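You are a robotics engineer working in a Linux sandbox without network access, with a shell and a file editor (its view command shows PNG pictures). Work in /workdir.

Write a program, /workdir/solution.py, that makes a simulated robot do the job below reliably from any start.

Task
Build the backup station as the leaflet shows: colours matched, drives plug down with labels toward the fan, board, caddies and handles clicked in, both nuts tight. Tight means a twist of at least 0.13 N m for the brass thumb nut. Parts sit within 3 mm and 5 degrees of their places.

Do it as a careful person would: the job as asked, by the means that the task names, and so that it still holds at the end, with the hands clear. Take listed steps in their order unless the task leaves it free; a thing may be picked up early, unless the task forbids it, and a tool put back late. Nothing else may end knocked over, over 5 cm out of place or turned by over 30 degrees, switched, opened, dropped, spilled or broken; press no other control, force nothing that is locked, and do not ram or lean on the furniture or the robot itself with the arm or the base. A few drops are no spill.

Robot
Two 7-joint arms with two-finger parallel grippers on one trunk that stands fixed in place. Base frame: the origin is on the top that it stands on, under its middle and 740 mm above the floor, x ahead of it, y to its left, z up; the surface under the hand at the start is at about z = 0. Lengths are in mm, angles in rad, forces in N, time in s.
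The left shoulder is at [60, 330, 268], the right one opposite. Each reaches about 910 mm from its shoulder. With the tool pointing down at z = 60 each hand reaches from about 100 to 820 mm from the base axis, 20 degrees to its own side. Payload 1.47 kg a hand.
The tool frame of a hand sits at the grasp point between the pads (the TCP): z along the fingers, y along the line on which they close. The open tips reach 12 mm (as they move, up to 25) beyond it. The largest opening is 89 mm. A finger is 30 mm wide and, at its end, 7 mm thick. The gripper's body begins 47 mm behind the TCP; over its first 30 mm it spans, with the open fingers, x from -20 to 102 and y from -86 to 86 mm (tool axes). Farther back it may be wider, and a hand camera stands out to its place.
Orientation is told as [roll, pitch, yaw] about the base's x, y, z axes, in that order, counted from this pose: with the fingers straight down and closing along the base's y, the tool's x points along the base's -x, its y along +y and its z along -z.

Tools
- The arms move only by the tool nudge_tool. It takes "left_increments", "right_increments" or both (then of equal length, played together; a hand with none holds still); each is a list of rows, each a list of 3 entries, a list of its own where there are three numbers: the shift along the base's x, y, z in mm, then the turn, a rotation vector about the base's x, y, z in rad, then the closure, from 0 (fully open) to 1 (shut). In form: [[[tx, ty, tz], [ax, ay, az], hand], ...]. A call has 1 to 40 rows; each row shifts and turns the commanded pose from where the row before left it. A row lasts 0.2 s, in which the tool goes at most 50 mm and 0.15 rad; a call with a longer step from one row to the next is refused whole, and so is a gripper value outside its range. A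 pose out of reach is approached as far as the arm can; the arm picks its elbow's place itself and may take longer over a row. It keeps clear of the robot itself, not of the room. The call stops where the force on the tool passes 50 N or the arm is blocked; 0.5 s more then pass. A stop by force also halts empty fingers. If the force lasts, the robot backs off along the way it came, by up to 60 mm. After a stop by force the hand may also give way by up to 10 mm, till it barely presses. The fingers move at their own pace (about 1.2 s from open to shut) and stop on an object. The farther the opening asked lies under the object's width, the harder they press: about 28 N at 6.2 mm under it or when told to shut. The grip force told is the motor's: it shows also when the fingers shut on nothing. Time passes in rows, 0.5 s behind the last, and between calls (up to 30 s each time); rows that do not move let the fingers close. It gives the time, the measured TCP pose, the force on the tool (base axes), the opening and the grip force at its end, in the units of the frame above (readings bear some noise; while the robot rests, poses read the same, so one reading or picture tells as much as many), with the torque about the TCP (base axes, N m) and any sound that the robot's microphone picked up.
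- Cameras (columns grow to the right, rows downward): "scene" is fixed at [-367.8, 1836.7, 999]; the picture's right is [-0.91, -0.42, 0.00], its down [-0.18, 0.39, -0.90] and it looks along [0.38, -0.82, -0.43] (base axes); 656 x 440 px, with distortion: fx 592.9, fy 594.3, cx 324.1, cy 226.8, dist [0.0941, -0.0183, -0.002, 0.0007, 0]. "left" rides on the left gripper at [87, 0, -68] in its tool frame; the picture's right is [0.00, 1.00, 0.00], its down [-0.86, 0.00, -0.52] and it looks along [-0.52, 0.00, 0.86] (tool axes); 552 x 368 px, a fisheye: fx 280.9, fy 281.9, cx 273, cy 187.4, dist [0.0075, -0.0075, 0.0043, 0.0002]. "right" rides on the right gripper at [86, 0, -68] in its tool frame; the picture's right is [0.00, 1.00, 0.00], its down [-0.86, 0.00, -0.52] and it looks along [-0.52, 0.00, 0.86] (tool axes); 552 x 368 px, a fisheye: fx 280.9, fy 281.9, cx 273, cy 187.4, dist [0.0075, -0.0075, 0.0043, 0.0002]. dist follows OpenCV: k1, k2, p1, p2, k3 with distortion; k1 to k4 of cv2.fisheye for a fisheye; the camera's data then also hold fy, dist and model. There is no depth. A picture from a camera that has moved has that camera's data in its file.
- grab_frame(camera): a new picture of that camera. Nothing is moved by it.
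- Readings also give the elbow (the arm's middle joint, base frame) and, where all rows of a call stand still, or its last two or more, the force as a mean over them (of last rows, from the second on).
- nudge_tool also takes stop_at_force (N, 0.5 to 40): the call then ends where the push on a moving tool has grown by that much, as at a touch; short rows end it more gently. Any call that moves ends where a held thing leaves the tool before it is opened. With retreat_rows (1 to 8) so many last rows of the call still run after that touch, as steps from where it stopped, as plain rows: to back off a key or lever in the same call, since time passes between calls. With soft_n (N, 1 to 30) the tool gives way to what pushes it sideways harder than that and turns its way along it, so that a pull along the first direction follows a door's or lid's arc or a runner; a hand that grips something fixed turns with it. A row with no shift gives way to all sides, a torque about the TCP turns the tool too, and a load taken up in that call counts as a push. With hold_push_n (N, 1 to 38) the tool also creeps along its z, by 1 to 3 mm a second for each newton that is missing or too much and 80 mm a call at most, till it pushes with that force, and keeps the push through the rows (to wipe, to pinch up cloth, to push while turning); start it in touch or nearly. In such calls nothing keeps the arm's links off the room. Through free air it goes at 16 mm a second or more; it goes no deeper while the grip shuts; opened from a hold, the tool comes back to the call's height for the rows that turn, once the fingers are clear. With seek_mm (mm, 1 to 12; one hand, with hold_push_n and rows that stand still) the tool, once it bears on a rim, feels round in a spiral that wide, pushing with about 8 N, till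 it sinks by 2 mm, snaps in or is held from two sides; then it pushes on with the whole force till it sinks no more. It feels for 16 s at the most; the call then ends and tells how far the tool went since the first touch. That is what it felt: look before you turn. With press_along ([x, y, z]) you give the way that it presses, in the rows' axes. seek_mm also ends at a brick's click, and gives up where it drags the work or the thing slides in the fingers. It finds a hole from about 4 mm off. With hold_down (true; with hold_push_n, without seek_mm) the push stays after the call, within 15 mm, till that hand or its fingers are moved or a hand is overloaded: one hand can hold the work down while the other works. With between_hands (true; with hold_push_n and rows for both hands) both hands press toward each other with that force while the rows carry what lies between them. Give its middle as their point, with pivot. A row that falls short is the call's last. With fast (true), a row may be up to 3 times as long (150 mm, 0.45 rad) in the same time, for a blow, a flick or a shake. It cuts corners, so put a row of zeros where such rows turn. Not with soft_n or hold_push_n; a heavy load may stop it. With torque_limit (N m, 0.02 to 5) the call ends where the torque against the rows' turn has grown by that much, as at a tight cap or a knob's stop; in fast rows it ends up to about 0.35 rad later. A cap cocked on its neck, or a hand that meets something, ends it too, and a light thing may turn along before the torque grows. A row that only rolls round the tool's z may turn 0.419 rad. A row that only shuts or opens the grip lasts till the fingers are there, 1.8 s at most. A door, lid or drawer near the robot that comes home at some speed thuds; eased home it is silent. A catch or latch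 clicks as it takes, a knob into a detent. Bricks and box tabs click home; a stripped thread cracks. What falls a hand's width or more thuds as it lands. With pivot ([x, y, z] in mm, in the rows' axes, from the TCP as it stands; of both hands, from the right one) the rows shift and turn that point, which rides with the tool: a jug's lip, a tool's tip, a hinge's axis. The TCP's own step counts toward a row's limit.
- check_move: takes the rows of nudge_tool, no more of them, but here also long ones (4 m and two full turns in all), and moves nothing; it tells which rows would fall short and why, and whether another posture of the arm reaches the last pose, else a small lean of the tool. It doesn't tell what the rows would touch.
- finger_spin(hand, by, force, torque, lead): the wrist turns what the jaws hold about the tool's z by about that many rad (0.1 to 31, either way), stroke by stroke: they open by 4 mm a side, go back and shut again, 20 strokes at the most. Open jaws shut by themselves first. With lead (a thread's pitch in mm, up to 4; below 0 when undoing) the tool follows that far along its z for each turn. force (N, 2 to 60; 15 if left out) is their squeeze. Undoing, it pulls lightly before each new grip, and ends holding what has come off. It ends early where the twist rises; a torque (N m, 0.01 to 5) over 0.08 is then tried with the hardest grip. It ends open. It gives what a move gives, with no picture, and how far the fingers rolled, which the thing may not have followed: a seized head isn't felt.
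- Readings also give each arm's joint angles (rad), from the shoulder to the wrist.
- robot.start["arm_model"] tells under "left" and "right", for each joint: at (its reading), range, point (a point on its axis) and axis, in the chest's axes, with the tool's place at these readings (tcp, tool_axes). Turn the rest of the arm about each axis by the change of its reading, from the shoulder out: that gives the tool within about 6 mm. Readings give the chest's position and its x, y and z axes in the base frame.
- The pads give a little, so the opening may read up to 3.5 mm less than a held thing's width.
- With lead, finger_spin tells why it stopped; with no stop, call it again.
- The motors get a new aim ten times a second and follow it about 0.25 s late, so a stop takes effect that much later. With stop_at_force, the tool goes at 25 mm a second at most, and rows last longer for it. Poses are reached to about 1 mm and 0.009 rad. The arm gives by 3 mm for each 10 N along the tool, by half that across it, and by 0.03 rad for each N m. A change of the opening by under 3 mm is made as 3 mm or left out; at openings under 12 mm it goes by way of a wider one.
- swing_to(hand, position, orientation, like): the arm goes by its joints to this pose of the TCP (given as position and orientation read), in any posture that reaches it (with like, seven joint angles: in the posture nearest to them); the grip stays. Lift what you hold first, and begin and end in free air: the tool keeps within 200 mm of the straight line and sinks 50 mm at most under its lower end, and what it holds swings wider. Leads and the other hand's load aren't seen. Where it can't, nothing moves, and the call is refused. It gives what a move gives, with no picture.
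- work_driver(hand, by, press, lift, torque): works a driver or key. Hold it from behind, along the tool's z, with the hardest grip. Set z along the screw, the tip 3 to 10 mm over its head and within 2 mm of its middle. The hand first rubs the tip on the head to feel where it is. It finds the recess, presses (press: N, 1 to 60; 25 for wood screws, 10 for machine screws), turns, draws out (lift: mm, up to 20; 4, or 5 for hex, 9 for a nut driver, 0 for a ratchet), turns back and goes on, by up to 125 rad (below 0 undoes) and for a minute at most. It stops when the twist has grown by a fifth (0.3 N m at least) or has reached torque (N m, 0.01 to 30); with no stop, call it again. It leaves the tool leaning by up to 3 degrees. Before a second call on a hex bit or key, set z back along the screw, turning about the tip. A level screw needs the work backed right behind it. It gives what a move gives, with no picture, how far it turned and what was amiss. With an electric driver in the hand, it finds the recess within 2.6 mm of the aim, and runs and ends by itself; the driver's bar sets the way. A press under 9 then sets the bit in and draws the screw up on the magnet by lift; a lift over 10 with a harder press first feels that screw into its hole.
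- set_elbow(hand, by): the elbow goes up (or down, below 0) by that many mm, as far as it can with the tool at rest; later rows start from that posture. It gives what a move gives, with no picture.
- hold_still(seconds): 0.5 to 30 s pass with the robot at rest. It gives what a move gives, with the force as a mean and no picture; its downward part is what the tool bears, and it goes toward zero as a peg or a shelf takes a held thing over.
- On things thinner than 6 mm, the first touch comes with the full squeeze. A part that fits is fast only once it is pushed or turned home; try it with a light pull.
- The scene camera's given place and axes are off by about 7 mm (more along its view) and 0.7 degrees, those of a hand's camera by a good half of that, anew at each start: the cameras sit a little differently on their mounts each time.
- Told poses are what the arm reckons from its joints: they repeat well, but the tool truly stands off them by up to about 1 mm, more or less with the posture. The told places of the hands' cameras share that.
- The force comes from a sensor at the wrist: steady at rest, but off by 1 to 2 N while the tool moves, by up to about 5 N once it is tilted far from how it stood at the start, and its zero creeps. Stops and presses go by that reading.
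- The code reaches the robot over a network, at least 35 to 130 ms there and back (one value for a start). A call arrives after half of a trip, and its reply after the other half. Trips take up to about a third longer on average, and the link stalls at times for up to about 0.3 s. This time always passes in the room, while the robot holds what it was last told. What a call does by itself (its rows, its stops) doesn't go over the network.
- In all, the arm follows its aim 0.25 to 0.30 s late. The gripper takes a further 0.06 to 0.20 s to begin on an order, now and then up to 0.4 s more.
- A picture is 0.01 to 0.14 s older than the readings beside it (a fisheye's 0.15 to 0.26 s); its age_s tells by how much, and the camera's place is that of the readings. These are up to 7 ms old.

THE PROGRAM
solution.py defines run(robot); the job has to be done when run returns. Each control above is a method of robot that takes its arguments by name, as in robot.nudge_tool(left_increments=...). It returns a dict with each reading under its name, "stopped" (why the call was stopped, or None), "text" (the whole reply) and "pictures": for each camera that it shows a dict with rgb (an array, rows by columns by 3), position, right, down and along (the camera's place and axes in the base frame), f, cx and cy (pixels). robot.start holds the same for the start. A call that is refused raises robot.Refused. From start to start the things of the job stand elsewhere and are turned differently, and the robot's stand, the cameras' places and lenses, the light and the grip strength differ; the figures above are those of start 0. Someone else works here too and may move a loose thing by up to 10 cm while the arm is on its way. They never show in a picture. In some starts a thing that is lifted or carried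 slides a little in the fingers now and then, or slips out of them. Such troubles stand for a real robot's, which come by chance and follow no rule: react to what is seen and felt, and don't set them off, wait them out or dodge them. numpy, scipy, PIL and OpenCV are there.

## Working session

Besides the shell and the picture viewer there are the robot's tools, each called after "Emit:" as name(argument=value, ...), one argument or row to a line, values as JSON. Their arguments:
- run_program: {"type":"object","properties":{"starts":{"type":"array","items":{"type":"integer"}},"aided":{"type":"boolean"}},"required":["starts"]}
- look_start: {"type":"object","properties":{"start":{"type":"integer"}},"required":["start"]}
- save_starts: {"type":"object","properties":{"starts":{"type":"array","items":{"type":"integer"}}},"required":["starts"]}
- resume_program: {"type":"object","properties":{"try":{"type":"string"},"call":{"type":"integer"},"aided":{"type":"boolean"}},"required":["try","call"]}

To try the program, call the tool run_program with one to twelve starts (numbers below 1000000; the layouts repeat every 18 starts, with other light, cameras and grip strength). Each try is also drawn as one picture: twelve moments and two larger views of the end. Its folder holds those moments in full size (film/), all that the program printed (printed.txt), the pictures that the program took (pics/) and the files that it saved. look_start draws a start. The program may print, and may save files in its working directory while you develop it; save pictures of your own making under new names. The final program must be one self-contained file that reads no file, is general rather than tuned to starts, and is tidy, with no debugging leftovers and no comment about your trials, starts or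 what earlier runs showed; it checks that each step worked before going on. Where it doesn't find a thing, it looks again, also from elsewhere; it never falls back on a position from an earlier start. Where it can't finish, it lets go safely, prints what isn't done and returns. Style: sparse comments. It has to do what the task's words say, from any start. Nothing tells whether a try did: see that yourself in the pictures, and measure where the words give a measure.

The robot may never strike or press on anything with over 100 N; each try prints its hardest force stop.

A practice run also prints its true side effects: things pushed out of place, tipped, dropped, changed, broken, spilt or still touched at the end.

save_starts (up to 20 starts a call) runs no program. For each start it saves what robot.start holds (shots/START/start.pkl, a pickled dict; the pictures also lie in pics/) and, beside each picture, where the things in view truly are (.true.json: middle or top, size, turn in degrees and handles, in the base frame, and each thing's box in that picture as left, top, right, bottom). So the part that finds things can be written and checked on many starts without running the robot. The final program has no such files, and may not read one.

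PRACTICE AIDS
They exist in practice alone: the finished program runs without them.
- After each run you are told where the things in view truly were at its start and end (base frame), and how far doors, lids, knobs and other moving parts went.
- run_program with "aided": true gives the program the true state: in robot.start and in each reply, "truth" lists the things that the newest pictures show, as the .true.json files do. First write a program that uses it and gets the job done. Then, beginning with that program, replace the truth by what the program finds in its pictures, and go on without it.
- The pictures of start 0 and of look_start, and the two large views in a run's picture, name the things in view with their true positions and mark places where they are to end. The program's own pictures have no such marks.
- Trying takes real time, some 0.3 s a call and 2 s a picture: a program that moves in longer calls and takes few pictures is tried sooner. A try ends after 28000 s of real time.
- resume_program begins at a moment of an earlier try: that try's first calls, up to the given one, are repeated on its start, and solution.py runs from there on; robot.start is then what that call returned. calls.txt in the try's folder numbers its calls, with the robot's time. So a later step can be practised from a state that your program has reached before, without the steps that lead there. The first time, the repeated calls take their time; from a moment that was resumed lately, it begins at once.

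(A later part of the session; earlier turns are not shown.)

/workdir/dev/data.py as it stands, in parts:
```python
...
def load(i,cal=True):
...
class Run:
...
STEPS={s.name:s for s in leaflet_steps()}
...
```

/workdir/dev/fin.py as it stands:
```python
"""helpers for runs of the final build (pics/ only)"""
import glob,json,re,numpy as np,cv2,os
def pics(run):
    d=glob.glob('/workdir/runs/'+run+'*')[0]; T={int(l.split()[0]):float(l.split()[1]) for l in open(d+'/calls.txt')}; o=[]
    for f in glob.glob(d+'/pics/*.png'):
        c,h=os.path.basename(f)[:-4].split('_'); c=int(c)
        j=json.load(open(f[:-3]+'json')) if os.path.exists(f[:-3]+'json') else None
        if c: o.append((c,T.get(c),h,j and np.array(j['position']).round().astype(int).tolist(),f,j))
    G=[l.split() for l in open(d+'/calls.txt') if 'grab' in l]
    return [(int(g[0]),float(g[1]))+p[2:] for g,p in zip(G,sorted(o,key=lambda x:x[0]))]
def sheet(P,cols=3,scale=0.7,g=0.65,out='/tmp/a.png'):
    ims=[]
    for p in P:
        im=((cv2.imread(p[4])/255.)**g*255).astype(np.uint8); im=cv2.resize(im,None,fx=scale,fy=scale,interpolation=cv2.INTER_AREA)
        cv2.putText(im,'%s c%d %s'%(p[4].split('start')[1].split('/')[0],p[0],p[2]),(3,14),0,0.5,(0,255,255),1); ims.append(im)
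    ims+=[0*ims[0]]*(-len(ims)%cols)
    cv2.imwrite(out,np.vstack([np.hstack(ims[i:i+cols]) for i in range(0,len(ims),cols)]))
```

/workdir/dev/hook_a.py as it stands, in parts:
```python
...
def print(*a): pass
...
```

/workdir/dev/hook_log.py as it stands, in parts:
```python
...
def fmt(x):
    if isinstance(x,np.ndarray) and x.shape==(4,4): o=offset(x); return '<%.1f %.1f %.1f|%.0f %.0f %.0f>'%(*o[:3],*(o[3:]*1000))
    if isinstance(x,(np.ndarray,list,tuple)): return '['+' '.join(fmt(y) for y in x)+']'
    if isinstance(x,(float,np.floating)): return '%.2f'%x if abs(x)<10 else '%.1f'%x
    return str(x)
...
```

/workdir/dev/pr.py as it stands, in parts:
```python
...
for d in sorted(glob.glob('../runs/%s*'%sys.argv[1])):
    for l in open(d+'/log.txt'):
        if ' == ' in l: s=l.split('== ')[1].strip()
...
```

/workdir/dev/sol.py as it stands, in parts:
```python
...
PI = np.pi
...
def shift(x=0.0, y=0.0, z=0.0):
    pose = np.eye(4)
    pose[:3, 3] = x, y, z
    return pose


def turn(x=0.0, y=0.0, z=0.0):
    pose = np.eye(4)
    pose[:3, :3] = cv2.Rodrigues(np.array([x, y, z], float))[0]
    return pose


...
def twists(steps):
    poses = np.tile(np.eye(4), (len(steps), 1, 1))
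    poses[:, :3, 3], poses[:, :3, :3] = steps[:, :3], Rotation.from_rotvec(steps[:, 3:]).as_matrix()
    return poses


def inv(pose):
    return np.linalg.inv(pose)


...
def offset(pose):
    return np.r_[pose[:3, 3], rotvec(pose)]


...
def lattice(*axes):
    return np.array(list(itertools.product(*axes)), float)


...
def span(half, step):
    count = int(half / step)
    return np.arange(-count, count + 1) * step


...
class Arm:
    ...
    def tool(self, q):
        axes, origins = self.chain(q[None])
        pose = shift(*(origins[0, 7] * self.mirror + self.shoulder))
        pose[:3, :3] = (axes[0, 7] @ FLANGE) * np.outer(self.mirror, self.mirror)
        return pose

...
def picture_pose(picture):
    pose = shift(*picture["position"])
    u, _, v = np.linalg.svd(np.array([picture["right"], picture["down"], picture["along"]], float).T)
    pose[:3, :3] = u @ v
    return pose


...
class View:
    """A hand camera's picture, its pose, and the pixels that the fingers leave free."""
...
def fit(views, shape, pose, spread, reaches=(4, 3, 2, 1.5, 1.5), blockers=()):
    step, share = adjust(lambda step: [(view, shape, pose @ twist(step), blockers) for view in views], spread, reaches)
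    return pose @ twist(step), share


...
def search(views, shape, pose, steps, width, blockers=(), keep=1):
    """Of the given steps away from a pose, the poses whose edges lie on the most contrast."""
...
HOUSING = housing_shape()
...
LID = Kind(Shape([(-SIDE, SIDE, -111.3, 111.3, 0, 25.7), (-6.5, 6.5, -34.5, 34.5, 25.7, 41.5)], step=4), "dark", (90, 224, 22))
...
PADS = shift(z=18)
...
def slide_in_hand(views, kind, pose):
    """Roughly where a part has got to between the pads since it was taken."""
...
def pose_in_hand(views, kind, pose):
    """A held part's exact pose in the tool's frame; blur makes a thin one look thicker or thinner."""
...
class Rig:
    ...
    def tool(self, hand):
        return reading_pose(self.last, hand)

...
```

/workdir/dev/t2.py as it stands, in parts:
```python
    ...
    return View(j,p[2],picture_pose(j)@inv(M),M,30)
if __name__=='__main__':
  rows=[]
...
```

View /tmp/a.png

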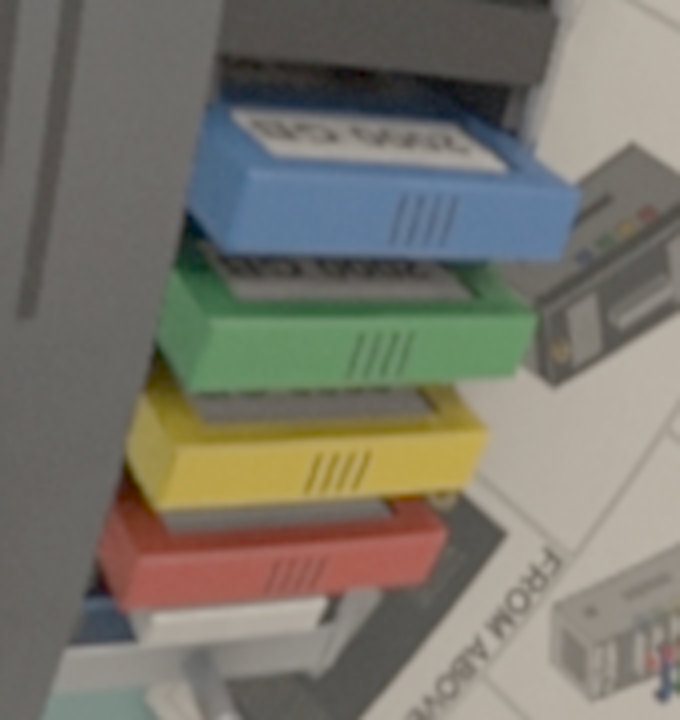

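Emit:
run_program(
  starts=[187],
)

```text
start 187: the program ran to its end; ended at 2094 s after 1207 calls; force stops 0; side effects: none; picture: runs/029_start187/film.png
truly, at the start (base frame, mm): backup station housing middle [390.0, -96.0, 68.0], turned -92.0 degrees; backup drive middle [474.0, 274.0, 56.0], turned -104.0 degrees; backup drive middle [465.0, 237.0, 56.0], turned 76.0 degrees; backup drive middle [455.0, 201.0, 56.0], turned 76.0 degrees; backup drive middle [446.0, 164.0, 56.0], turned -104.0 degrees; case fan middle [435.0, 121.0, 46.0], turned -104.0 degrees; dust filter middle [323.0, -455.0, 55.0], turned -100.0 degrees; station lid middle [204.0, 99.0, 21.0], turned 165.0 degrees; red caddy middle [351.0, -289.0, 52.0], turned -100.0 degrees; red caddy handle middle [262.0, -121.0, 8.0], turned -153.0 degrees; yellow caddy middle [336.0, -377.0, 52.0], turned -100.0 degrees; yellow caddy handle middle [278.0, 189.0, 10.0], turned -132.0 degrees; green caddy middle [359.0, -244.0, 52.0], turned -100.0 degrees; green caddy handle middle [235.0, 330.0, 8.0], turned 93.0 degrees; blue caddy middle [344.0, -333.0, 52.0], turned -100.0 degrees; blue caddy handle middle [311.0, 241.0, 10.0], turned -105.0 degrees
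truly, at the end (base frame, mm): backup station housing middle [388.0, -97.0, 68.0], turned -91.0 degrees; station lid middle [388.0, -97.0, 121.0], turned 88.0 degrees; brass thumb nut middle [391.0, 7.0, 131.0], turned 83.0 degrees; brass thumb nut middle [386.0, -201.0, 131.0], turned -67.0 degrees; locking pin middle [358.0, 458.0, 14.0], turned -100.0 degrees; locking pin middle [365.0, 497.0, 14.0], turned -100.0 degrees; caddy rack middle [340.0, -351.0, 13.0], turned -100.0 degrees; white thermal switch middle [371.0, 537.0, 20.0], turned -100.0 degrees; white contact bridge middle [430.0, 446.0, 20.0], turned -100.0 degrees; blue contact bridge middle [436.0, 485.0, 20.0], turned -100.0 degrees; contact block middle [412.0, 509.0, 8.0], turned -100.0 degrees; yellow fuse middle [378.0, 576.0, 20.0], turned -100.0 degrees; red contact bridge middle [443.0, 524.0, 20.0], turned -100.0 degrees; white contact bridge middle [450.0, 564.0, 20.0], turned -100.0 degrees; drive rack middle [455.0, 197.0, 13.0], turned -104.0 degrees
```

```bash
cd /workdir/dev; ./py -c "
from fin import *
p=[p for p in pics('028_start189') if p[0]==793][0]
im=((cv2.imread(p[4])/255.)**0.5*255).astype(np.uint8)[110:290,350:520]
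cv2.imwrite('/tmp/a.png',cv2.resize(im,None,fx=4,fy=4,interpolation=cv2.INTER_CUBIC))"; ./sm 029; ./st 029_start187 '== (lid|nut)' 150 | head -110
```

```text
187: drive in the red: the held thing left the tool; the commanded p;lid : the held thing left the tool; the commanded p;ALL DONE; stuck 8
c981 p128 == lid 
c981 p128 candidates [[0.52 [204.6 101.1]] [0.28 [444.9 193.6]] [0.24 [712.1 552.5]] [0.23 [516.2 -199.4]]]
c981 p128 choice 0.93 [left True 0.0]
c986 p129 close left - 0.86 0.9 <204.9 100.8 0.0|0 0 1315>
c989 p129 trim <-0.3 -0.0 0.2|0 0 -1>
c990 p129 taken 1467.1 14.0 <0.3 0.0 -0.2|-0 -0 -0>
c991 p129 ! nudge_tool {'stopped': ' the held thing left the tool'}
c991 p129 TROUBLE stopped in row 4 (left hand): the held thing left the tool; the commanded pose is now the measured one
c992 p129 lost 1470.6 0.0 <205.2 100.9 66.6|0 0 1316>
c998 p131 candidates [[0.52 [204.6 101.1]] [0.28 [444.9 193.6]] [0.24 [712.1 552.5]] [0.23 [516.2 -199.4]]]
c998 p131 choice 0.37 [left True 0.0]
c1002 p132 close left - 0.86 0.9 <206.1 101.7 0.0|0 0 1319>
c1008 p132 trim <0.4 -0.5 0.2|0 0 2>
c1009 p132 taken 1493.8 14.0 <0.6 0.0 -0.1|0 -0 0>
c1013 p133 in hand 0.87 <-0.7 -0.0 4.5|0 44 -0>
c1016 p134 in hand 0.86 <-0.6 -0.0 4.6|1 43 -0>
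c1019 p135 in hand 0.89 <-0.6 -0.0 4.7|1 43 -0>
c1024 p135 trim <0.4 0.0 -0.3|-3 -4 3>
c1025 p135 fed <0.2 -0.1 0.6|4 3 -3>
c1025 p135 down <0.2 -0.1 0.6|4 3 -3> [0.1 -0.1 0.0]
c1031 p135 touch 0.14
c1032 p135 push 13 [0.1 -0.3 12.1] 0.14
c1033 p135 proud 0.14 [0.3 -1.4 2.7] 
c1036 p136 == nut at the board end 
c1036 p136 candidates [[0.75 [208.3 -290.4]] [0.59 [504.5 -347.7]] [0.38 [306.0 164.2]] [0.38 [332.0 434.1]] [0.35 [256.3 210.3]]]
c1036 p136 choice 13.2 [left False 0.0]
c1041 p137 close left - 0.97 0.92 <207.7 -290.4 -0.0|0 -0 0>
c1044 p138 close left - 0.94 0.78 <207.9 -290.8 -0.0|0 -0 0>
c1050 p138 trim <0.0 -0.4 0.2|-4 3 -6>
c1051 p138 taken 1557.0 17.2 <0.8 0.0 -0.2|-0 -3 -0>
c1062 p140 choice 0.98 [right True 0.0]
c1062 p140 relocate <260.0 20.0 0.0|-0 -0 -2356> -0.29 -0.29 1.0
c1068 p140 candidates [[0.68 [208.3 -290.4]] [0.59 [504.5 -347.7]] [0.39 [332.2 434.7]] [0.36 [378.4 106.2]] [0.35 [306.0 164.2]]]
c1068 p140 choice 0.85 [left True 0.0]
c1072 p141 close left - 0.95 0.91 <259.7 20.9 -0.0|0 -0 -0>
c1072 p141 choice 0.08 [left True 0.0]
c1076 p142 close left - 0.95 0.91 <259.8 21.0 0.0|0 0 -3142>
c1079 p143 close left - 0.95 0.84 <260.0 21.1 -0.0|0 1 -3142>
c1085 p143 trim <-0.2 -0.2 0.1|-0 -0 -0>
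c1086 p143 taken 1618.5 17.6 <0.3 0.0 -0.1|0 0 0>
c1090 p144 in hand 0.9 <-0.2 0.0 0.0|1 1 0>
c1093 p145 in hand 0.91 <-0.3 0.0 0.1|2 2 0>
c1093 p145 housing 0.62 <-0.3 -0.5 -0.4|-1 1 -0>
c1096 p146 in hand 0.92 <-0.4 0.0 0.2|2 3 0>
c1096 p146 housing 0.63 <-0.6 0.1 -0.8|0 0 3>
c1101 p146 trim <0.4 -0.1 0.4|-3 -1 -2>
c1102 p146 touch <-0.2 -0.8 4.9|2 1 2>
c1103 p146 ! nudge_tool {'stopped': ' it sank and bears again, or is held from two sides', 'the left tool went since the first touch': [-0.3, 0.3, -0.
c1103 p146 seek <-0.2 -0.8 4.8|15 3 4> [-0.48 0.98 4.61]
c1105 p146 centred <-0.2 -0.8 4.8|15 3 3> [0.6 -0.3 3.2]
c1106 p146 rolled <1.2 -0.5 4.1|14 -21 1484> [-1.7 -2.5 3.2] [0.59 0.05 0.17 2.21 -0.01 0.86 -2.49]
c1107 p146 pulled <1.2 -0.5 4.1|9 -16 1486> [-2.5 0.2 -5.5]
c1110 p146 ! finger_spin {'fingers rolled': 15.882, 'strokes': 6}
c1110 p146 spin 1.95 [0.05 0.13 0.29] 26.0 
c1111 p146 ! finger_spin {'fingers rolled': 15.78, 'strokes': 6}
c1111 p146 spin 0.55 [-0.03 0.09 0.14] 26.0 
c1112 p146 ! finger_spin {'stopped': 'the twist at the wrist rose to the torque asked for', 'fingers rolled': 1.414, 'strokes': 3}
c1112 p146 spin 0.65 [0.19 0.3 0.23] 26.0 the twist at the wrist rose to the torque asked for
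c1118 p146 touch 0.24
c1119 p146 proud 0.24 [0.1 -0.5 3.1] 
c1122 p147 == nut at the fan end 
c1122 p147 candidates [[0.69 [208.3 -290.4]] [0.58 [504.4 -347.7]] [0.36 [332.4 433.2]] [0.34 [306.1 164.2]] [0.32 [256.3 210.4]]]
c1122 p147 choice 13.5 [right False 0.0]
c1126 p148 close right - 0.95 0.93 <504.0 -347.8 -0.0|-0 0 0>
c1126 p148 choice 26.3 [right False 0.0]
c1130 p149 close right - 0.95 0.93 <504.0 -347.7 -0.0|-0 -0 0>
c1133 p150 close right - 0.83 0.73 <503.9 -347.2 -0.0|-0 0 0>
c1139 p150 trim <-0.6 0.4 -0.4|1 -1 -1>
c1140 p150 taken 1834.7 17.6 <0.2 -0.0 -0.0|-0 1 0>
c1148 p152 choice 0.98 [left True 0.0]
c1148 p152 relocate <260.0 20.0 0.0|0 0 0> -0.39 -0.39 1.0
c1156 p152 candidates [[0.64 [208.3 -290.4]] [0.58 [504.4 -347.7]] [0.37 [332.4 433.2]] [0.35 [378.6 108.8]] [0.32 [306.1 164.2]]]
c1156 p152 choice 0.71 [right True 0.0]
c1160 p153 close right - 0.89 0.99 <261.1 20.1 -0.0|-0 0 0>
c1163 p154 close right - 0.85 0.91 <260.4 19.9 -0.0|-0 0 -0>
c1165 p154 trim <-0.2 0.2 -0.1|-5 -2 -3>
c1166 p154 taken 1887.1 17.9 <0.5 0.0 0.3|-0 2 0>
c1170 p155 in hand 0.99 <-0.4 0.0 -0.1|-0 2 0>
c1173 p156 in hand 0.96 <-0.4 0.1 -0.1|-0 3 0>
c1173 p156 housing 0.55 <2.3 0.8 -0.1|3 0 -2>
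c1176 p157 in hand 0.95 <-0.4 0.1 -0.1|-1 4 0>
c1176 p157 housing 0.55 <0.1 -0.2 0.1|3 0 1>
c1177 p157 trim <-0.2 -0.1 0.2|-1 2 1>
c1178 p157 touch <0.1 -0.3 5.0|-4 1 -1>
c1179 p157 ! nudge_tool {'the right tool went since the first touch': [-0.4, -0.6, -0.7]}
c1179 p157 seek <0.6 0.3 4.5|12 7 -16> [0.49 -0.03 4.65]
c1181 p157 centred <0.6 0.3 4.5|12 10 -14> [1.7 -1.9 3.3]
c1182 p157 rolled <0.8 0.1 3.4|20 -15 1462> [2.4 0.9 2.1] [-0.7 -0.62 1.04 2.55 0.61 1.01 2.4]
c1183 p157 pulled <0.8 0.1 3.5|12 -17 1465> [-2.5 -0.4 -5.2]
c1186 p157 ! finger_spin {'fingers rolled': 16.232, 'strokes': 6}
c1186 p157 spin 1.21 [0.12 0.1 0.17] 27.6 
c1187 p157 ! finger_spin {'fingers rolled': 15.78, 'strokes': 6}
c1187 p157 spin 1.08 [0.05 -0.05 -0.05] 26.8 
c1188 p157 ! finger_spin {'stopped': 'the twist at the wrist rose to the torque asked for', 'fingers rolled': 0.785, 'strokes': 2}
c1188 p157 spin 0.95 [0.02 0.06 0.06] 26.0 the twist at the wrist rose to the torque asked for
c1194 p157 touch 0.94
c1195 p157 proud 0.94 [-0.5 -0.1 2.8] 
c1198 p158 ALL DONE
```

View /tmp/a.png

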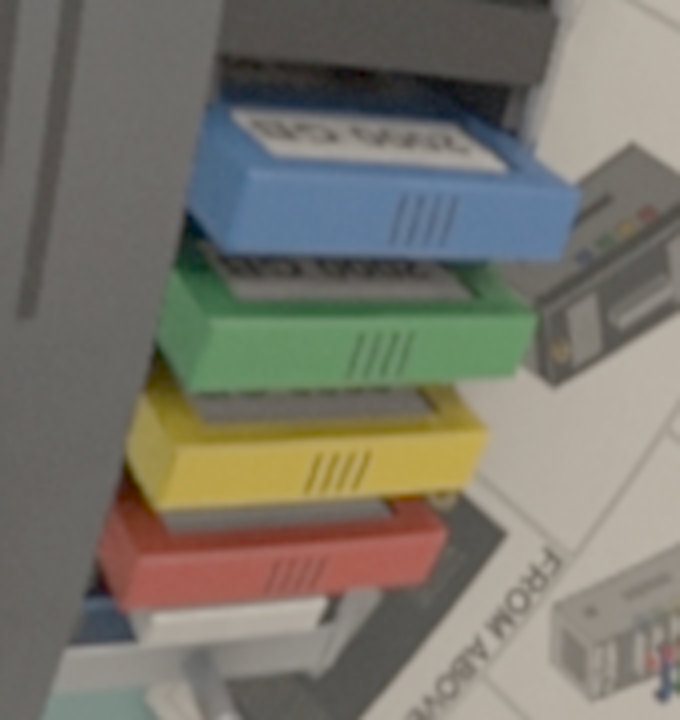

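```bash
cd /workdir/dev; cat > t4.py <<'E'
from state import *
from fin import pics
R=Run('029_start187'); NOM={}; MT={}
for h,p,T,M,o,x in R.raw: NOM[h]=inv(T)@picture_pose(p); MT[h]=M
P={p[0]:p for p in pics('028_start187')}
def V(c,o):
    p=P[c]; j=dict(p[5]); j['rgb']=cv2.imread(p[4])[...,::-1]; return View(j,p[2],picture_pose(j)@inv(NOM[p[2]]),MT[p[2]],o)
if __name__=='__main__':
  taken=R.raw[133][5][1][0]; H=R.raw[133][5][0]; print(fmt(H))
  for cs in ((808,811,814),(927,930,933)):
    views=[]
    for c in cs:
        v=V(c,14); views.append(v)
        kept, slid = (pose_in_hand(views, LID, guess) for guess in (taken, slide_in_hand(views, LID, taken)))
        f=lambda x:'%.2f %s'%(x[1],fmt(inv(PADS)@x[0]@inv(taken)@PADS))
        best=max((pose_in_hand([v],LID,PADS@shift(z=z)@turn(y=a)@inv(PADS)@taken) for z in range(0,16,2) for a in span(.15,.02)),key=lambda x:x[1])
        print(c,'kept',f(kept),'slid',f(slid),'best',f(best),'lid in H',fmt(inv(H@turn(z=PI/2))@v.tool@best[0]),fmt(inv(H@turn(z=-PI/2))@v.tool@best[0]))
    x=fit([views[0]],HOUSING,H,(3,3,.5,.002,.002,.03),(8,6,4,3,2,1.5),[(LID.shape,views[0].tool@best[0])]); print('housing',x[1],fmt(inv(H)@x[0]))
E
./py t4.py; ./st 029_start187 '.' 130 | grep -E '==|stuck|in hand' | grep -B4 stuck | cut -d' ' -f3-
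```

```text
<390.4 -95.3 0.0|-0 -0 -1611>
808 kept 0.49 <-1.3 -0.1 0.7|-4 -1 3> slid 0.55 <-1.2 -0.4 1.7|0 -16 -0> best 0.76 <-1.9 -0.1 5.7|3 63 1> lid in H <-124.7 -2.3 148.2|-66 -3 4> <124.7 2.3 148.2|-5 103 -3136>
811 kept 0.45 <-1.2 -0.3 1.0|-3 -3 3> slid 0.51 <-1.0 -0.4 1.6|-0 -13 3> best 0.75 <-1.8 -0.0 5.9|2 64 1> lid in H <-0.5 -2.3 143.3|-71 -12 1> <0.5 2.3 143.3|-19 111 -3138>
814 kept 0.44 <-1.2 -0.3 1.1|-3 -5 3> slid 0.49 <-1.1 -0.4 1.6|-1 -15 3> best 0.76 <-2.0 -0.0 6.9|0 70 -0> lid in H <0.2 -1.0 120.2|-79 -1 4> <-0.2 1.0 120.2|-1 124 -3135>
housing 0.64359444 <0.5 -0.0 -0.2|0 -1 4>
927 kept 0.44 <-0.1 -0.7 0.6|9 1 -16> slid 0.39 <-0.9 0.2 9.1|61 -124 -10> best 0.71 <-1.1 0.1 4.5|-3 -23 0> lid in H <-124.2 -0.1 152.9|10 -0 2> <124.2 0.1 152.9|-1 -15 -3140>
930 kept 0.41 <-0.3 -0.9 0.7|10 -3 -10> slid 0.38 <-0.9 0.2 9.1|63 -124 -10> best 0.65 <-0.7 0.1 5.0|-2 -24 1> lid in H <-2.8 -3.7 147.5|-55 50 -4> <2.8 3.7 147.5|-78 -86 3136>
933 kept 0.45 <-0.5 -0.7 1.1|11 1 -11> slid 0.38 <-0.9 0.3 9.1|61 -124 -9> best 0.69 <-0.4 0.1 4.3|-2 -24 1> lid in H <-2.0 -4.6 126.6|-55 59 -1> <2.0 4.6 126.6|-92 -87 3138>
housing 0.35913432 <2.5 -4.1 -1.2|0 -2 6>
== green handle 
in hand 0.84 <0.9 -0.2 0.3|3 -5 -2>
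in hand 0.85 <0.9 -0.2 0.4|5 -7 0>
in hand 0.88 <1.2 -0.1 -1.0|5 -28 -1>
stuck [0.0 0.0] 112.2 39.7
stuck [0.0 -1.7] 111.9 34.2
--
== red handle 
in hand 0.75 <1.2 0.1 1.1|5 -58 0>
in hand 0.83 <1.5 0.1 1.0|9 -59 -0>
in hand 0.83 <1.6 0.1 0.8|11 -55 -0>
stuck [0.0 0.0] 112.4 26.9
stuck [0.0 -1.7] 112.2 36.4
stuck [0.0 1.7] 112.2 32.3
stuck [-1.7 0.0] 112.3 36.2
stuck [1.7 0.0] 112.1 33.8
stuck [-1.7 -1.7] 112.1 29.9
```

```bash
cd /workdir/dev; cat > t5.py <<'E'
from state import *
import sys,time
out=[]
G=twists(lattice([0],[0],np.arange(0,13,2),[0],span(.16,.025),[0]))
for d in sorted(glob.glob('../runs/02[5679]*'))[int(sys.argv[1])::2]:
    run=d[8:]; R=Run(run); groups=[]
    for l in open(d+'/log.txt'):
        if ' == ' in l: s=l.split('== ')[1].strip()
        if ' in hand ' in l:
            i=int(re.search(r' p(\d+) ',l)[1])
            if not groups or groups[-1][1][-1]!=i-1: groups.append([s,[],0])
            groups[-1][1].append(i)
        if ' stuck ' in l: groups[-1][2]+=1
    for s,ids,stuck in groups:
        kind=STEPS[s].kind; views=[R[i] for i in ids]; taken=views[-1].extra[1][0]
        kept, slid = (pose_in_hand(views, kind, guess) for guess in (taken, slide_in_hand(views, kind, taken)))
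        cur=slid if slid[1]>kept[1]+.03 else kept
        t=time.time(); g=max((pose_in_hand(views[:1],kind,p) for p in PADS@G@inv(PADS)@taken),key=lambda x:x[1]); best=pose_in_hand(views,kind,g[0]); t=time.time()-t
        f=lambda x:offset(inv(PADS)@x[0]@inv(taken)@PADS)
        out.append((run,s,ids,stuck,cur[1],f(cur),best[1],f(best),t))
pickle.dump(out,open('/tmp/ih%s.pkl'%sys.argv[1],'wb'))
E
(OMP_NUM_THREADS=1 ./py t5.py 0 & OMP_NUM_THREADS=1 ./py t5.py 1; wait); cat > t6.py <<'E'
import pickle,numpy as np,collections
O=sum((pickle.load(open('/tmp/ih%d.pkl'%k,'rb')) for k in (0,1)),[])
f=lambda o:'<%.1f %.1f|%.0f %.0f>'%(o[0],o[2],o[3]*1e3,o[4]*1e3)
D=collections.defaultdict(list)
for o in O:
    D['drive' if 'drive' in o[1] else 'nut' if 'nut' in o[1] else o[1].split()[-1]].append((o[4],o[6]-o[4],o[8]))
    if o[3] or o[6]>o[4]+.045: print(o[0][:3],o[0][9:],o[1][:14],o[2][0],'stuck',o[3],'%.2f'%o[4],f(o[5]),'%.2f'%o[6],f(o[7]))
for k,v in D.items(): v=np.array(v); print(k,len(v),np.percentile(v[:,0],(0,5,50)).round(2),np.percentile(v[:,1],(50,95,100)).round(2),'%.1fs'%v[:,2].mean())
E
./py t6.py
```

```text
025 108 blue handle 85 stuck 1 0.68 <0.5 -1.2|-12 -14> 0.68 <-0.3 -0.4|-12 -28>
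025 108 lid 200 stuck 0 0.90 <-0.0 0.4|-1 2> 0.96 <0.1 1.3|-2 -1>
025 111 green handle 94 stuck 0 0.61 <-0.8 0.0|-8 1> 0.69 <-1.6 1.5|-9 -26>
025 113 blue handle 91 stuck 1 0.77 <0.6 -0.5|8 -12> 0.79 <0.3 -0.1|10 -25>
025 117 blue handle 85 stuck 0 0.67 <-0.7 0.3|-15 3> 0.74 <-1.6 1.2|-17 -11>
025 120 green handle 107 stuck 0 0.64 <0.2 0.4|-5 -2> 0.74 <-1.0 1.9|-5 -20>
025 120 yellow handle 115 stuck 0 0.78 <-0.7 0.1|16 -5> 0.85 <-1.5 1.2|24 -22>
025 120 red handle 127 stuck 1 0.83 <1.4 -1.4|-18 -23> 0.87 <1.1 -1.0|-25 -32>
025 124 blue handle 85 stuck 2 0.96 <-0.3 -0.1|8 -9> 0.96 <-0.8 0.4|9 -16>
025 124 yellow handle 104 stuck 0 0.90 <-0.6 0.3|-10 -1> 0.97 <-1.5 1.4|-12 -13>
026 126 yellow handle 104 stuck 2 0.91 <1.1 0.0|16 -43> 0.93 <1.1 0.0|20 -44>
026 129 green handle 98 stuck 0 0.75 <-0.3 0.1|-10 -6> 0.80 <-1.5 1.4|-11 -22>
026 136 red handle 121 stuck 1 0.79 <1.2 -0.5|-12 -41> 0.73 <0.1 2.1|-13 -97>
026 139 green handle 92 stuck 1 0.65 <1.1 2.8|19 -14> 0.54 <0.3 12.1|8 151>
026 139 yellow handle 100 stuck 0 0.79 <-0.0 0.0|-16 -7> 0.87 <-1.3 1.4|-19 -24>
027 164 red handle 111 stuck 1 0.90 <0.4 -0.7|15 -12> 0.92 <0.1 -0.3|20 -20>
027 166 green handle 93 stuck 0 0.77 <-0.6 0.4|-5 1> 0.81 <-1.4 1.8|-5 -21>
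027 168 blue handle 89 stuck 1 0.93 <1.0 1.9|6 -37> 0.93 <1.5 1.2|7 -28>
027 168 yellow handle 110 stuck 2 0.97 <1.1 -1.4|-16 -13> 0.91 <0.5 -0.7|-19 -25>
027 170 yellow handle 113 stuck 2 0.89 <1.0 -1.5|10 -32> 0.87 <-0.2 -0.2|11 -49>
027 173 blue handle 87 stuck 1 0.82 <1.0 -0.7|16 -24> 0.81 <0.9 -0.6|19 -26>
029 187 green handle 105 stuck 2 0.88 <1.2 -1.0|5 -28> 0.84 <0.8 0.5|7 -10>
029 187 red handle 125 stuck 6 0.83 <1.6 0.8|11 -55> 0.83 <0.8 2.5|13 -92>
025 110 blue caddy 36 stuck 0 0.74 <-0.2 0.4|-8 -6> 0.79 <-1.9 0.5|-6 22>
025 118 red handle 126 stuck 1 0.91 <1.0 0.0|-12 -45> 0.93 <1.4 -0.5|-15 -38>
025 122 blue handle 85 stuck 2 0.91 <1.3 -0.9|15 -25> 0.92 <1.1 -0.6|18 -34>
025 122 red handle 109 stuck 1 0.84 <1.0 -0.9|-12 -16> 0.85 <0.7 -0.6|-14 -23>
025 125 board 19 stuck 0 0.45 <-0.1 0.4|-2 2> 0.52 <-0.7 1.3|-4 2>
025 125 blue handle 110 stuck 2 0.85 <0.1 -0.0|4 -7> 0.85 <-0.3 0.5|4 -15>
025 125 red handle 134 stuck 1 0.91 <-1.2 -0.1|8 -4> 0.92 <-1.3 -0.0|10 -5>
025 125 lid 141 stuck 0 0.81 <-2.4 0.8|-4 4> 0.92 <-2.4 1.3|-4 3>
026 127 dust filter 24 stuck 0 0.92 <-0.1 4.6|7 -49> 0.99 <-0.0 4.5|0 -50>
026 132 yellow handle 105 stuck 2 0.93 <1.1 -0.8|-8 -15> 0.93 <0.8 -0.5|-10 -22>
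026 137 drive in the g 61 stuck 0 0.73 <-0.6 0.1|-1 -2> 0.82 <-0.4 6.7|3 -45>
026 137 red handle 115 stuck 1 0.93 <0.2 4.4|-13 -8> 0.94 <0.3 4.2|-17 -5>
026 141 board 21 stuck 0 0.57 <-0.0 0.5|10 -2> 0.64 <-1.2 1.8|12 -18>
026 154 yellow handle 118 stuck 0 0.83 <0.2 -0.2|4 -5> 0.88 <-0.6 1.3|6 -32>
026 154 red handle 126 stuck 1 0.78 <1.8 -1.2|-15 -20> 0.80 <-0.0 1.1|-22 -57>
027 163 yellow caddy 44 stuck 0 0.72 <-0.0 0.3|-7 -5> 0.80 <-1.5 0.1|-8 22>
027 165 yellow handle 102 stuck 0 0.85 <-0.1 -0.0|-10 -9> 0.92 <-1.2 1.3|-10 -26>
027 169 blue handle 85 stuck 0 0.85 <-0.3 0.2|1 -4> 0.90 <-1.0 1.0|1 -13>
027 169 green handle 105 stuck 0 0.80 <-0.5 0.2|3 -3> 0.86 <-1.7 1.5|4 -19>
027 175 yellow handle 102 stuck 2 0.97 <0.8 0.3|14 -41> 0.97 <0.8 0.3|17 -41>
board 37 [0.4  0.44 0.55] [0.   0.04 0.08] 0.5s
filter 37 [0.71 0.78 0.96] [0.   0.03 0.07] 0.5s
fan 37 [0.64 0.68 0.77] [0.   0.01 0.02] 0.4s
caddy 148 [0.63 0.7  0.78] [0.   0.02 0.07] 1.5s
drive 145 [0.63 0.75 0.87] [0.   0.01 0.09] 0.6s
handle 141 [0.59 0.68 0.87] [0.01 0.06 0.1 ] 0.5s
lid 35 [0.79 0.79 0.88] [-0.01  0.04  0.11] 0.7s
nut 70 [0.66 0.81 0.91] [0.   0.03 0.03] 0.4s
```

```bash
cd /workdir/dev && ls && grep -n "def line_up" -A60 src/h_job.py && grep -n "def pose_in_hand" -A40 src/*.py
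```

```text
__pycache__
cand.py
closes.py
data.py
drops.py
e.py
e1.py
ed.py
f1.py
f2.py
f3.py
f4.py
fake.py
feas.py
fin.py
final_028.py
h1.py
h2.py
h3.py
hook_a.py
hook_b.py
hook_c.py
hook_drop.py
hook_log.py
hook_show.py
hook_slip.py
hook_survey.py
hook_x.py
ih.py
lg
lib.py
lint.py
mfit.py
mk
pfit.py
pr.py
py
rs
s1.py
sm
sol.py
src
st
state.py
sum.sh
t.py
t1.py
t2.py
t3.py
t4.py
t5.py
t6.py
top.py
x.pkl
377:    def line_up(self, step):
378-        """Carries the held part to just above its seat, and gives the seat's pose as seen on the way."""
379-        rig, held, hand, kind = self.rig, self.held, self.held.hand, self.held.kind
380-        seat = self.best_seat(step, hand, inv(held.pose), held.width)[1]
381-        rig.reach(hand, self.seat_path(kind, inv(held.pose), seat), skip=HOUSING_PARTS)
382-        views = []
383-        for height in (None, CLEAR, step.mouth + 14):
384-            if height:
385-                rig.go(hand, shift(z=height - seat[2, 3]) @ self.bench.housing @ seat @ inv(held.pose), 12)
386-            views.append(rig.look(hand))
387-            kept, slid = (pose_in_hand(views, kind, guess) for guess in (held.taken, slide_in_hand(views, kind, held.taken)))
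388-            held.pose = slid[0] if slid[1] > kept[1] + 0.03 else kept[0]
389-            note("  in hand", max(slid[1], kept[1]), inv(PADS) @ held.pose @ inv(held.taken) @ PADS)  #D
390-            if kind is DRIVE and not height and face_match(views[-1], kind, rig.tool(hand) @ held.pose) < -0.05:
391-                held.pose = held.taken = held.taken @ turn(z=PI)
392-                raise Trouble("its label is on the other side")
393-            if height and kind is not LID:
394-                self.bench.follow_housing(views[-1], [(kind.shape, rig.tool(hand) @ held.pose)])
395-        return self.bench.housing @ seat
396-
397-    def insert(self, step):
398-        rig, held, hand = self.rig, self.held, self.held.hand
399-        home = self.line_up(step)
400-        floor, mouth = home[2, 3], home[2, 3] + step.mouth - step.seats[0][2, 3]
401-        if held.kind is NUT:
402-            self.start_thread(home)
403-            self.let_go(held, 6)
404-            self.placed_by = hand
405-            return
406-        self.feed(shift(z=mouth + 10 - floor) @ home, max(mouth - 12, self.foot() - rig.tips(hand) + step.lowest))
407-        note("  fed", inv(home) @ rig.tool(hand) @ held.pose)  #D
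408-        rest = min(rig.tips(hand) - step.lowest, self.foot() - floor - 1)
409-        rig.lower(hand, rest, 5 if rest > 20 else 2, (6, 9, 13))
410-        note("  down", inv(home) @ rig.tool(hand) @ held.pose, rig.force(hand))  #D
411-        if norm(rig.force(hand)) > 2:
412-            rig.bear(hand, 0)
413-        if self.foot() > floor + max(0.55 * (mouth - floor), 9):
414-            raise Trouble("it jams on the way in")
415-        self.let_go(held, 4)
416-        self.placed_by = hand
417-        rig.go(hand, shift(z=25) @ rig.tool(hand), 5, stop_at_force=4)
418-        rig.rise(hand)
419-
420-    def start_thread(self, home):
421-        """Sets the held nut on its stud and turns it, until a light pull shows that the thread has caught."""
422-        rig, held, hand = self.rig, self.held, self.held.hand
423-        goal = shift(z=13) @ home @ inv(held.pose)
424-        for _ in range(3):
425-            rig.go(hand, goal, 10)
426-            rig.trim(hand, goal, held.pose[:3, 3])
427-            rig.zero(hand)
428-            rig.sink(hand, 8, 1, 2)
429-            note("  touch", inv(home) @ rig.tool(hand) @ held.pose)  #D
430-            rig.nudge(hand, [np.zeros(6)] * 2, hold_push_n=5, seek_mm=4)
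431-            note("  seek", inv(home) @ rig.tool(hand) @ held.pose, rig.force(hand))  #D
432-            rig.call("hold_still", seconds=0.5)
433-            rig.bear(hand, 4)
434-            note("  centred", inv(home) @ rig.tool(hand) @ held.pose, rig.force(hand))  #D
435-            roll = np.r_[0, 0, 0, rig.tool(hand)[:3, 2] * FIRST_TURN / 16]
436-            rig.nudge(hand, [roll - (0, 0, PITCH * FIRST_TURN / 32 / PI, 0, 0, 0)] * 16, torque_limit=0.12)
437-            note("  rolled", inv(home) @ rig.tool(hand) @ held.pose, rig.force(hand), rig.joints(hand))  #D
src/e_find.py:305:def pose_in_hand(views, kind, pose):
src/e_find.py-306-    """A held part's exact pose in the tool's frame; blur makes a thin one look thicker or thinner."""
src/e_find.py-307-    def scene(numbers):
src/e_find.py-308-        stretch = np.diag([1, 1 + numbers[6], 1, 1])
src/e_find.py-309-        return [(view, kind.shape, view.tool @ PADS @ twist(numbers) @ stretch @ inv(PADS) @ pose, ()) for view in views]
src/e_find.py-310-
src/e_find.py-311-    if abs(pose[1, :3]) @ kind.high < 15:
src/e_find.py-312-        numbers, share = adjust(scene, (0.6, 0.3, 0.4, 0.006, 0.005, 0.004, 0.1), (3, 2, 1.5, 1.5))
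src/e_find.py-313-    else:
src/e_find.py-314-        numbers, share = adjust(scene, (0.6, 0.3, 0.4, 0.006, 0.005, 0.02, 0.003), (4, 3, 2, 1.5, 1.5))
src/e_find.py-315-    return PADS @ twist(numbers) @ inv(PADS) @ pose, share
```

```bash
cd /workdir/dev && cat t4.py && echo ------- && cat t6.py && cat mk && cat ed.py
```

```text
from state import *
from fin import pics
R=Run('029_start187'); NOM={}; MT={}
for h,p,T,M,o,x in R.raw: NOM[h]=inv(T)@picture_pose(p); MT[h]=M
P={p[0]:p for p in pics('028_start187')}
def V(c,o):
    p=P[c]; j=dict(p[5]); j['rgb']=cv2.imread(p[4])[...,::-1]; return View(j,p[2],picture_pose(j)@inv(NOM[p[2]]),MT[p[2]],o)
if __name__=='__main__':
  taken=R.raw[133][5][1][0]; H=R.raw[133][5][0]; print(fmt(H))
  for cs in ((808,811,814),(927,930,933)):
    views=[]
    for c in cs:
        v=V(c,14); views.append(v)
        kept, slid = (pose_in_hand(views, LID, guess) for guess in (taken, slide_in_hand(views, LID, taken)))
        f=lambda x:'%.2f %s'%(x[1],fmt(inv(PADS)@x[0]@inv(taken)@PADS))
        best=max((pose_in_hand([v],LID,PADS@shift(z=z)@turn(y=a)@inv(PADS)@taken) for z in range(0,16,2) for a in span(.15,.02)),key=lambda x:x[1])
        print(c,'kept',f(kept),'slid',f(slid),'best',f(best),'lid in H',fmt(inv(H@turn(z=PI/2))@v.tool@best[0]),fmt(inv(H@turn(z=-PI/2))@v.tool@best[0]))
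    x=fit([views[0]],HOUSING,H,(3,3,.5,.002,.002,.03),(8,6,4,3,2,1.5),[(LID.shape,views[0].tool@best[0])]); print('housing',x[1],fmt(inv(H)@x[0]))
-------
import pickle,numpy as np,collections
O=sum((pickle.load(open('/tmp/ih%d.pkl'%k,'rb')) for k in (0,1)),[])
f=lambda o:'<%.1f %.1f|%.0f %.0f>'%(o[0],o[2],o[3]*1e3,o[4]*1e3)
D=collections.defaultdict(list)
for o in O:
    D['drive' if 'drive' in o[1] else 'nut' if 'nut' in o[1] else o[1].split()[-1]].append((o[4],o[6]-o[4],o[8]))
    if o[3] or o[6]>o[4]+.045: print(o[0][:3],o[0][9:],o[1][:14],o[2][0],'stuck',o[3],'%.2f'%o[4],f(o[5]),'%.2f'%o[6],f(o[7]))
for k,v in D.items(): v=np.array(v); print(k,len(v),np.percentile(v[:,0],(0,5,50)).round(2),np.percentile(v[:,1],(50,95,100)).round(2),'%.1fs'%v[:,2].mean())
#!/bin/bash
# mk [hooks] | mk final: concatenate src/*.py to dev/sol.py and solution.py
cd /workdir/dev; first=1; for f in src/*.py; do [ $first = 1 ] || printf '\n\n'; first=0; cat $f; done > sol.py
if [ "$1" = final ]; then grep -v '#D$' sol.py > ../solution.py; exit; fi
cp sol.py ../solution.py
if [ -n "$1" ]; then printf '\n\n' >> ../solution.py; cat "$@" >> ../solution.py; fi
import re
def sub(f,a,b,n=1):
    p='/workdir/dev/src/'+f; s=open(p).read(); assert s.count(a)>=1,('missing',a); assert n==0 or s.count(a)==n,('count',s.count(a),a); open(p,'w').write(s.replace(a,b))
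def put(f,name,text):
    """replace def/class `name` (any indent) by text"""
    p='/workdir/dev/src/'+f; s=open(p).read(); m=list(re.finditer(r'^( *)(def|class) '+name+r'\b',s,re.M)); assert len(m)==1,(name,len(m)); m=m[0]; ind=len(m[1])
    e=re.compile(r'\n+(?= {0,%d}[^ \n])'%ind).search(s,m.end()); e=e.start() if e else len(s.rstrip())
    open(p,'w').write(s[:m.start()]+text.strip('\n')+s[e:] if text.strip() else s[:m.start()]+s[e:].lstrip('\n'))
```

```bash
cd /workdir/dev && sed -n 275,330p src/e_find.py && grep -n "def twists" -A12 src/*.py && grep -n "def lattice" -A6 src/*.py && grep -n "def span" -A6 src/*.py && cat t5.py
```

```text
    red, green, blue = lookup(view.rgb, view.project(apply(pose, lattice([8], span(10, 2), range(62, 78, 2))))).mean(0)
    return (red - blue) / (red + green + blue + 1e-6) - 0.1


def face_match(view, kind, pose):
    """Above 0 if the face in view, front or back, looks as it should in this pose."""
    if apply(inv(pose), [view.eye])[0, 0] > 0:
        return front_mark(view, kind, pose)
    return -front_mark(view, kind, pose @ turn(z=PI))


PADS = shift(z=18)
SWAYS = lattice([0], [0], [0], span(0.06, 0.002), [0], [0])
SLIDES = lattice(span(1.2, 0.4), [0], np.arange(-1, 14, 0.5), [0], span(0.24, 0.004), [0])


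def slide_in_hand(views, kind, pose):
    """Roughly where a part has got to between the pads since it was taken."""
    for steps in (SWAYS, SLIDES):
        points, _, normals = kind.shape.visible(views[-1], views[-1].tool @ pose)
        telling = np.flatnonzero((abs(normals[:, 1]) > 0.8) == (steps is SLIDES))
        telling = telling[::len(telling) // 60 + 1]
        if len(telling):
            trials, away = PADS @ twists(steps) @ inv(PADS) @ pose, norm(steps / (2, 1, 2, 0.02, 0.02, 1))
            pixels, normals = views[-1].project(apply(views[-1].tool @ trials, points[telling])), 1.2 * normals[telling]
            merit = sum(np.log1p(8 * np.tanh(contrast(view, pixels + normals, pixels - normals) / 2)).mean(1) for view in views)
            pose = trials[np.argmax(merit * (1 - 0.1 * np.tanh(away) - 0.02 * away))]
    return pose


def pose_in_hand(views, kind, pose):
    """A held part's exact pose in the tool's frame; blur makes a thin one look thicker or thinner."""
    def scene(numbers):
        stretch = np.diag([1, 1 + numbers[6], 1, 1])
        return [(view, kind.shape, view.tool @ PADS @ twist(numbers) @ stretch @ inv(PADS) @ pose, ()) for view in views]

    if abs(pose[1, :3]) @ kind.high < 15:
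        numbers, share = adjust(scene, (0.6, 0.3, 0.4, 0.006, 0.005, 0.004, 0.1), (3, 2, 1.5, 1.5))
    else:
        numbers, share = adjust(scene, (0.6, 0.3, 0.4, 0.006, 0.005, 0.02, 0.003), (4, 3, 2, 1.5, 1.5))
    return PADS @ twist(numbers) @ inv(PADS) @ pose, share
src/a_geo.py:32:def twists(steps):
src/a_geo.py-33-    poses = np.tile(np.eye(4), (len(steps), 1, 1))
src/a_geo.py-34-    poses[:, :3, 3], poses[:, :3, :3] = steps[:, :3], Rotation.from_rotvec(steps[:, 3:]).as_matrix()
src/a_geo.py-35-    return poses
src/a_geo.py-36-
src/a_geo.py-37-
src/a_geo.py-38-def inv(pose):
src/a_geo.py-39-    return np.linalg.inv(pose)
src/a_geo.py-40-
src/a_geo.py-41-
src/a_geo.py-42-def rotvec(pose):
src/a_geo.py-43-    return Rotation.from_matrix(pose[..., :3, :3]).as_rotvec()
src/a_geo.py-44-
src/a_geo.py:88:def lattice(*axes):
src/a_geo.py-89-    return np.array(list(itertools.product(*axes)), float)
src/a_geo.py-90-
src/a_geo.py-91-
src/a_geo.py-92-def cells(low, high, size):
src/a_geo.py-93-    """The middles of the cells that a box falls into."""
src/a_geo.py-94-    return lattice(*[np.linspace(a, b, 2 * int((b - a) / size) + 3)[1::2] for a, b in zip(low, high)])
src/a_geo.py:97:def span(half, step):
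src/a_geo.py-98-    count = int(half / step)
src/a_geo.py-99-    return np.arange(-count, count + 1) * step
src/a_geo.py-100-
src/a_geo.py-101-
src/a_geo.py-102-TOOL_DOWN = turn(y=PI)
from state import *
import sys,time
out=[]
G=twists(lattice([0],[0],np.arange(0,13,2),[0],span(.16,.025),[0]))
for d in sorted(glob.glob('../runs/02[5679]*'))[int(sys.argv[1])::2]:
    run=d[8:]; R=Run(run); groups=[]
    for l in open(d+'/log.txt'):
        if ' == ' in l: s=l.split('== ')[1].strip()
        if ' in hand ' in l:
            i=int(re.search(r' p(\d+) ',l)[1])
            if not groups or groups[-1][1][-1]!=i-1: groups.append([s,[],0])
            groups[-1][1].append(i)
        if ' stuck ' in l: groups[-1][2]+=1
    for s,ids,stuck in groups:
        kind=STEPS[s].kind; views=[R[i] for i in ids]; taken=views[-1].extra[1][0]
        kept, slid = (pose_in_hand(views, kind, guess) for guess in (taken, slide_in_hand(views, kind, taken)))
        cur=slid if slid[1]>kept[1]+.03 else kept
        t=time.time(); g=max((pose_in_hand(views[:1],kind,p) for p in PADS@G@inv(PADS)@taken),key=lambda x:x[1]); best=pose_in_hand(views,kind,g[0]); t=time.time()-t
        f=lambda x:offset(inv(PADS)@x[0]@inv(taken)@PADS)
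        out.append((run,s,ids,stuck,cur[1],f(cur),best[1],f(best),t))
pickle.dump(out,open('/tmp/ih%s.pkl'%sys.argv[1],'wb'))
```

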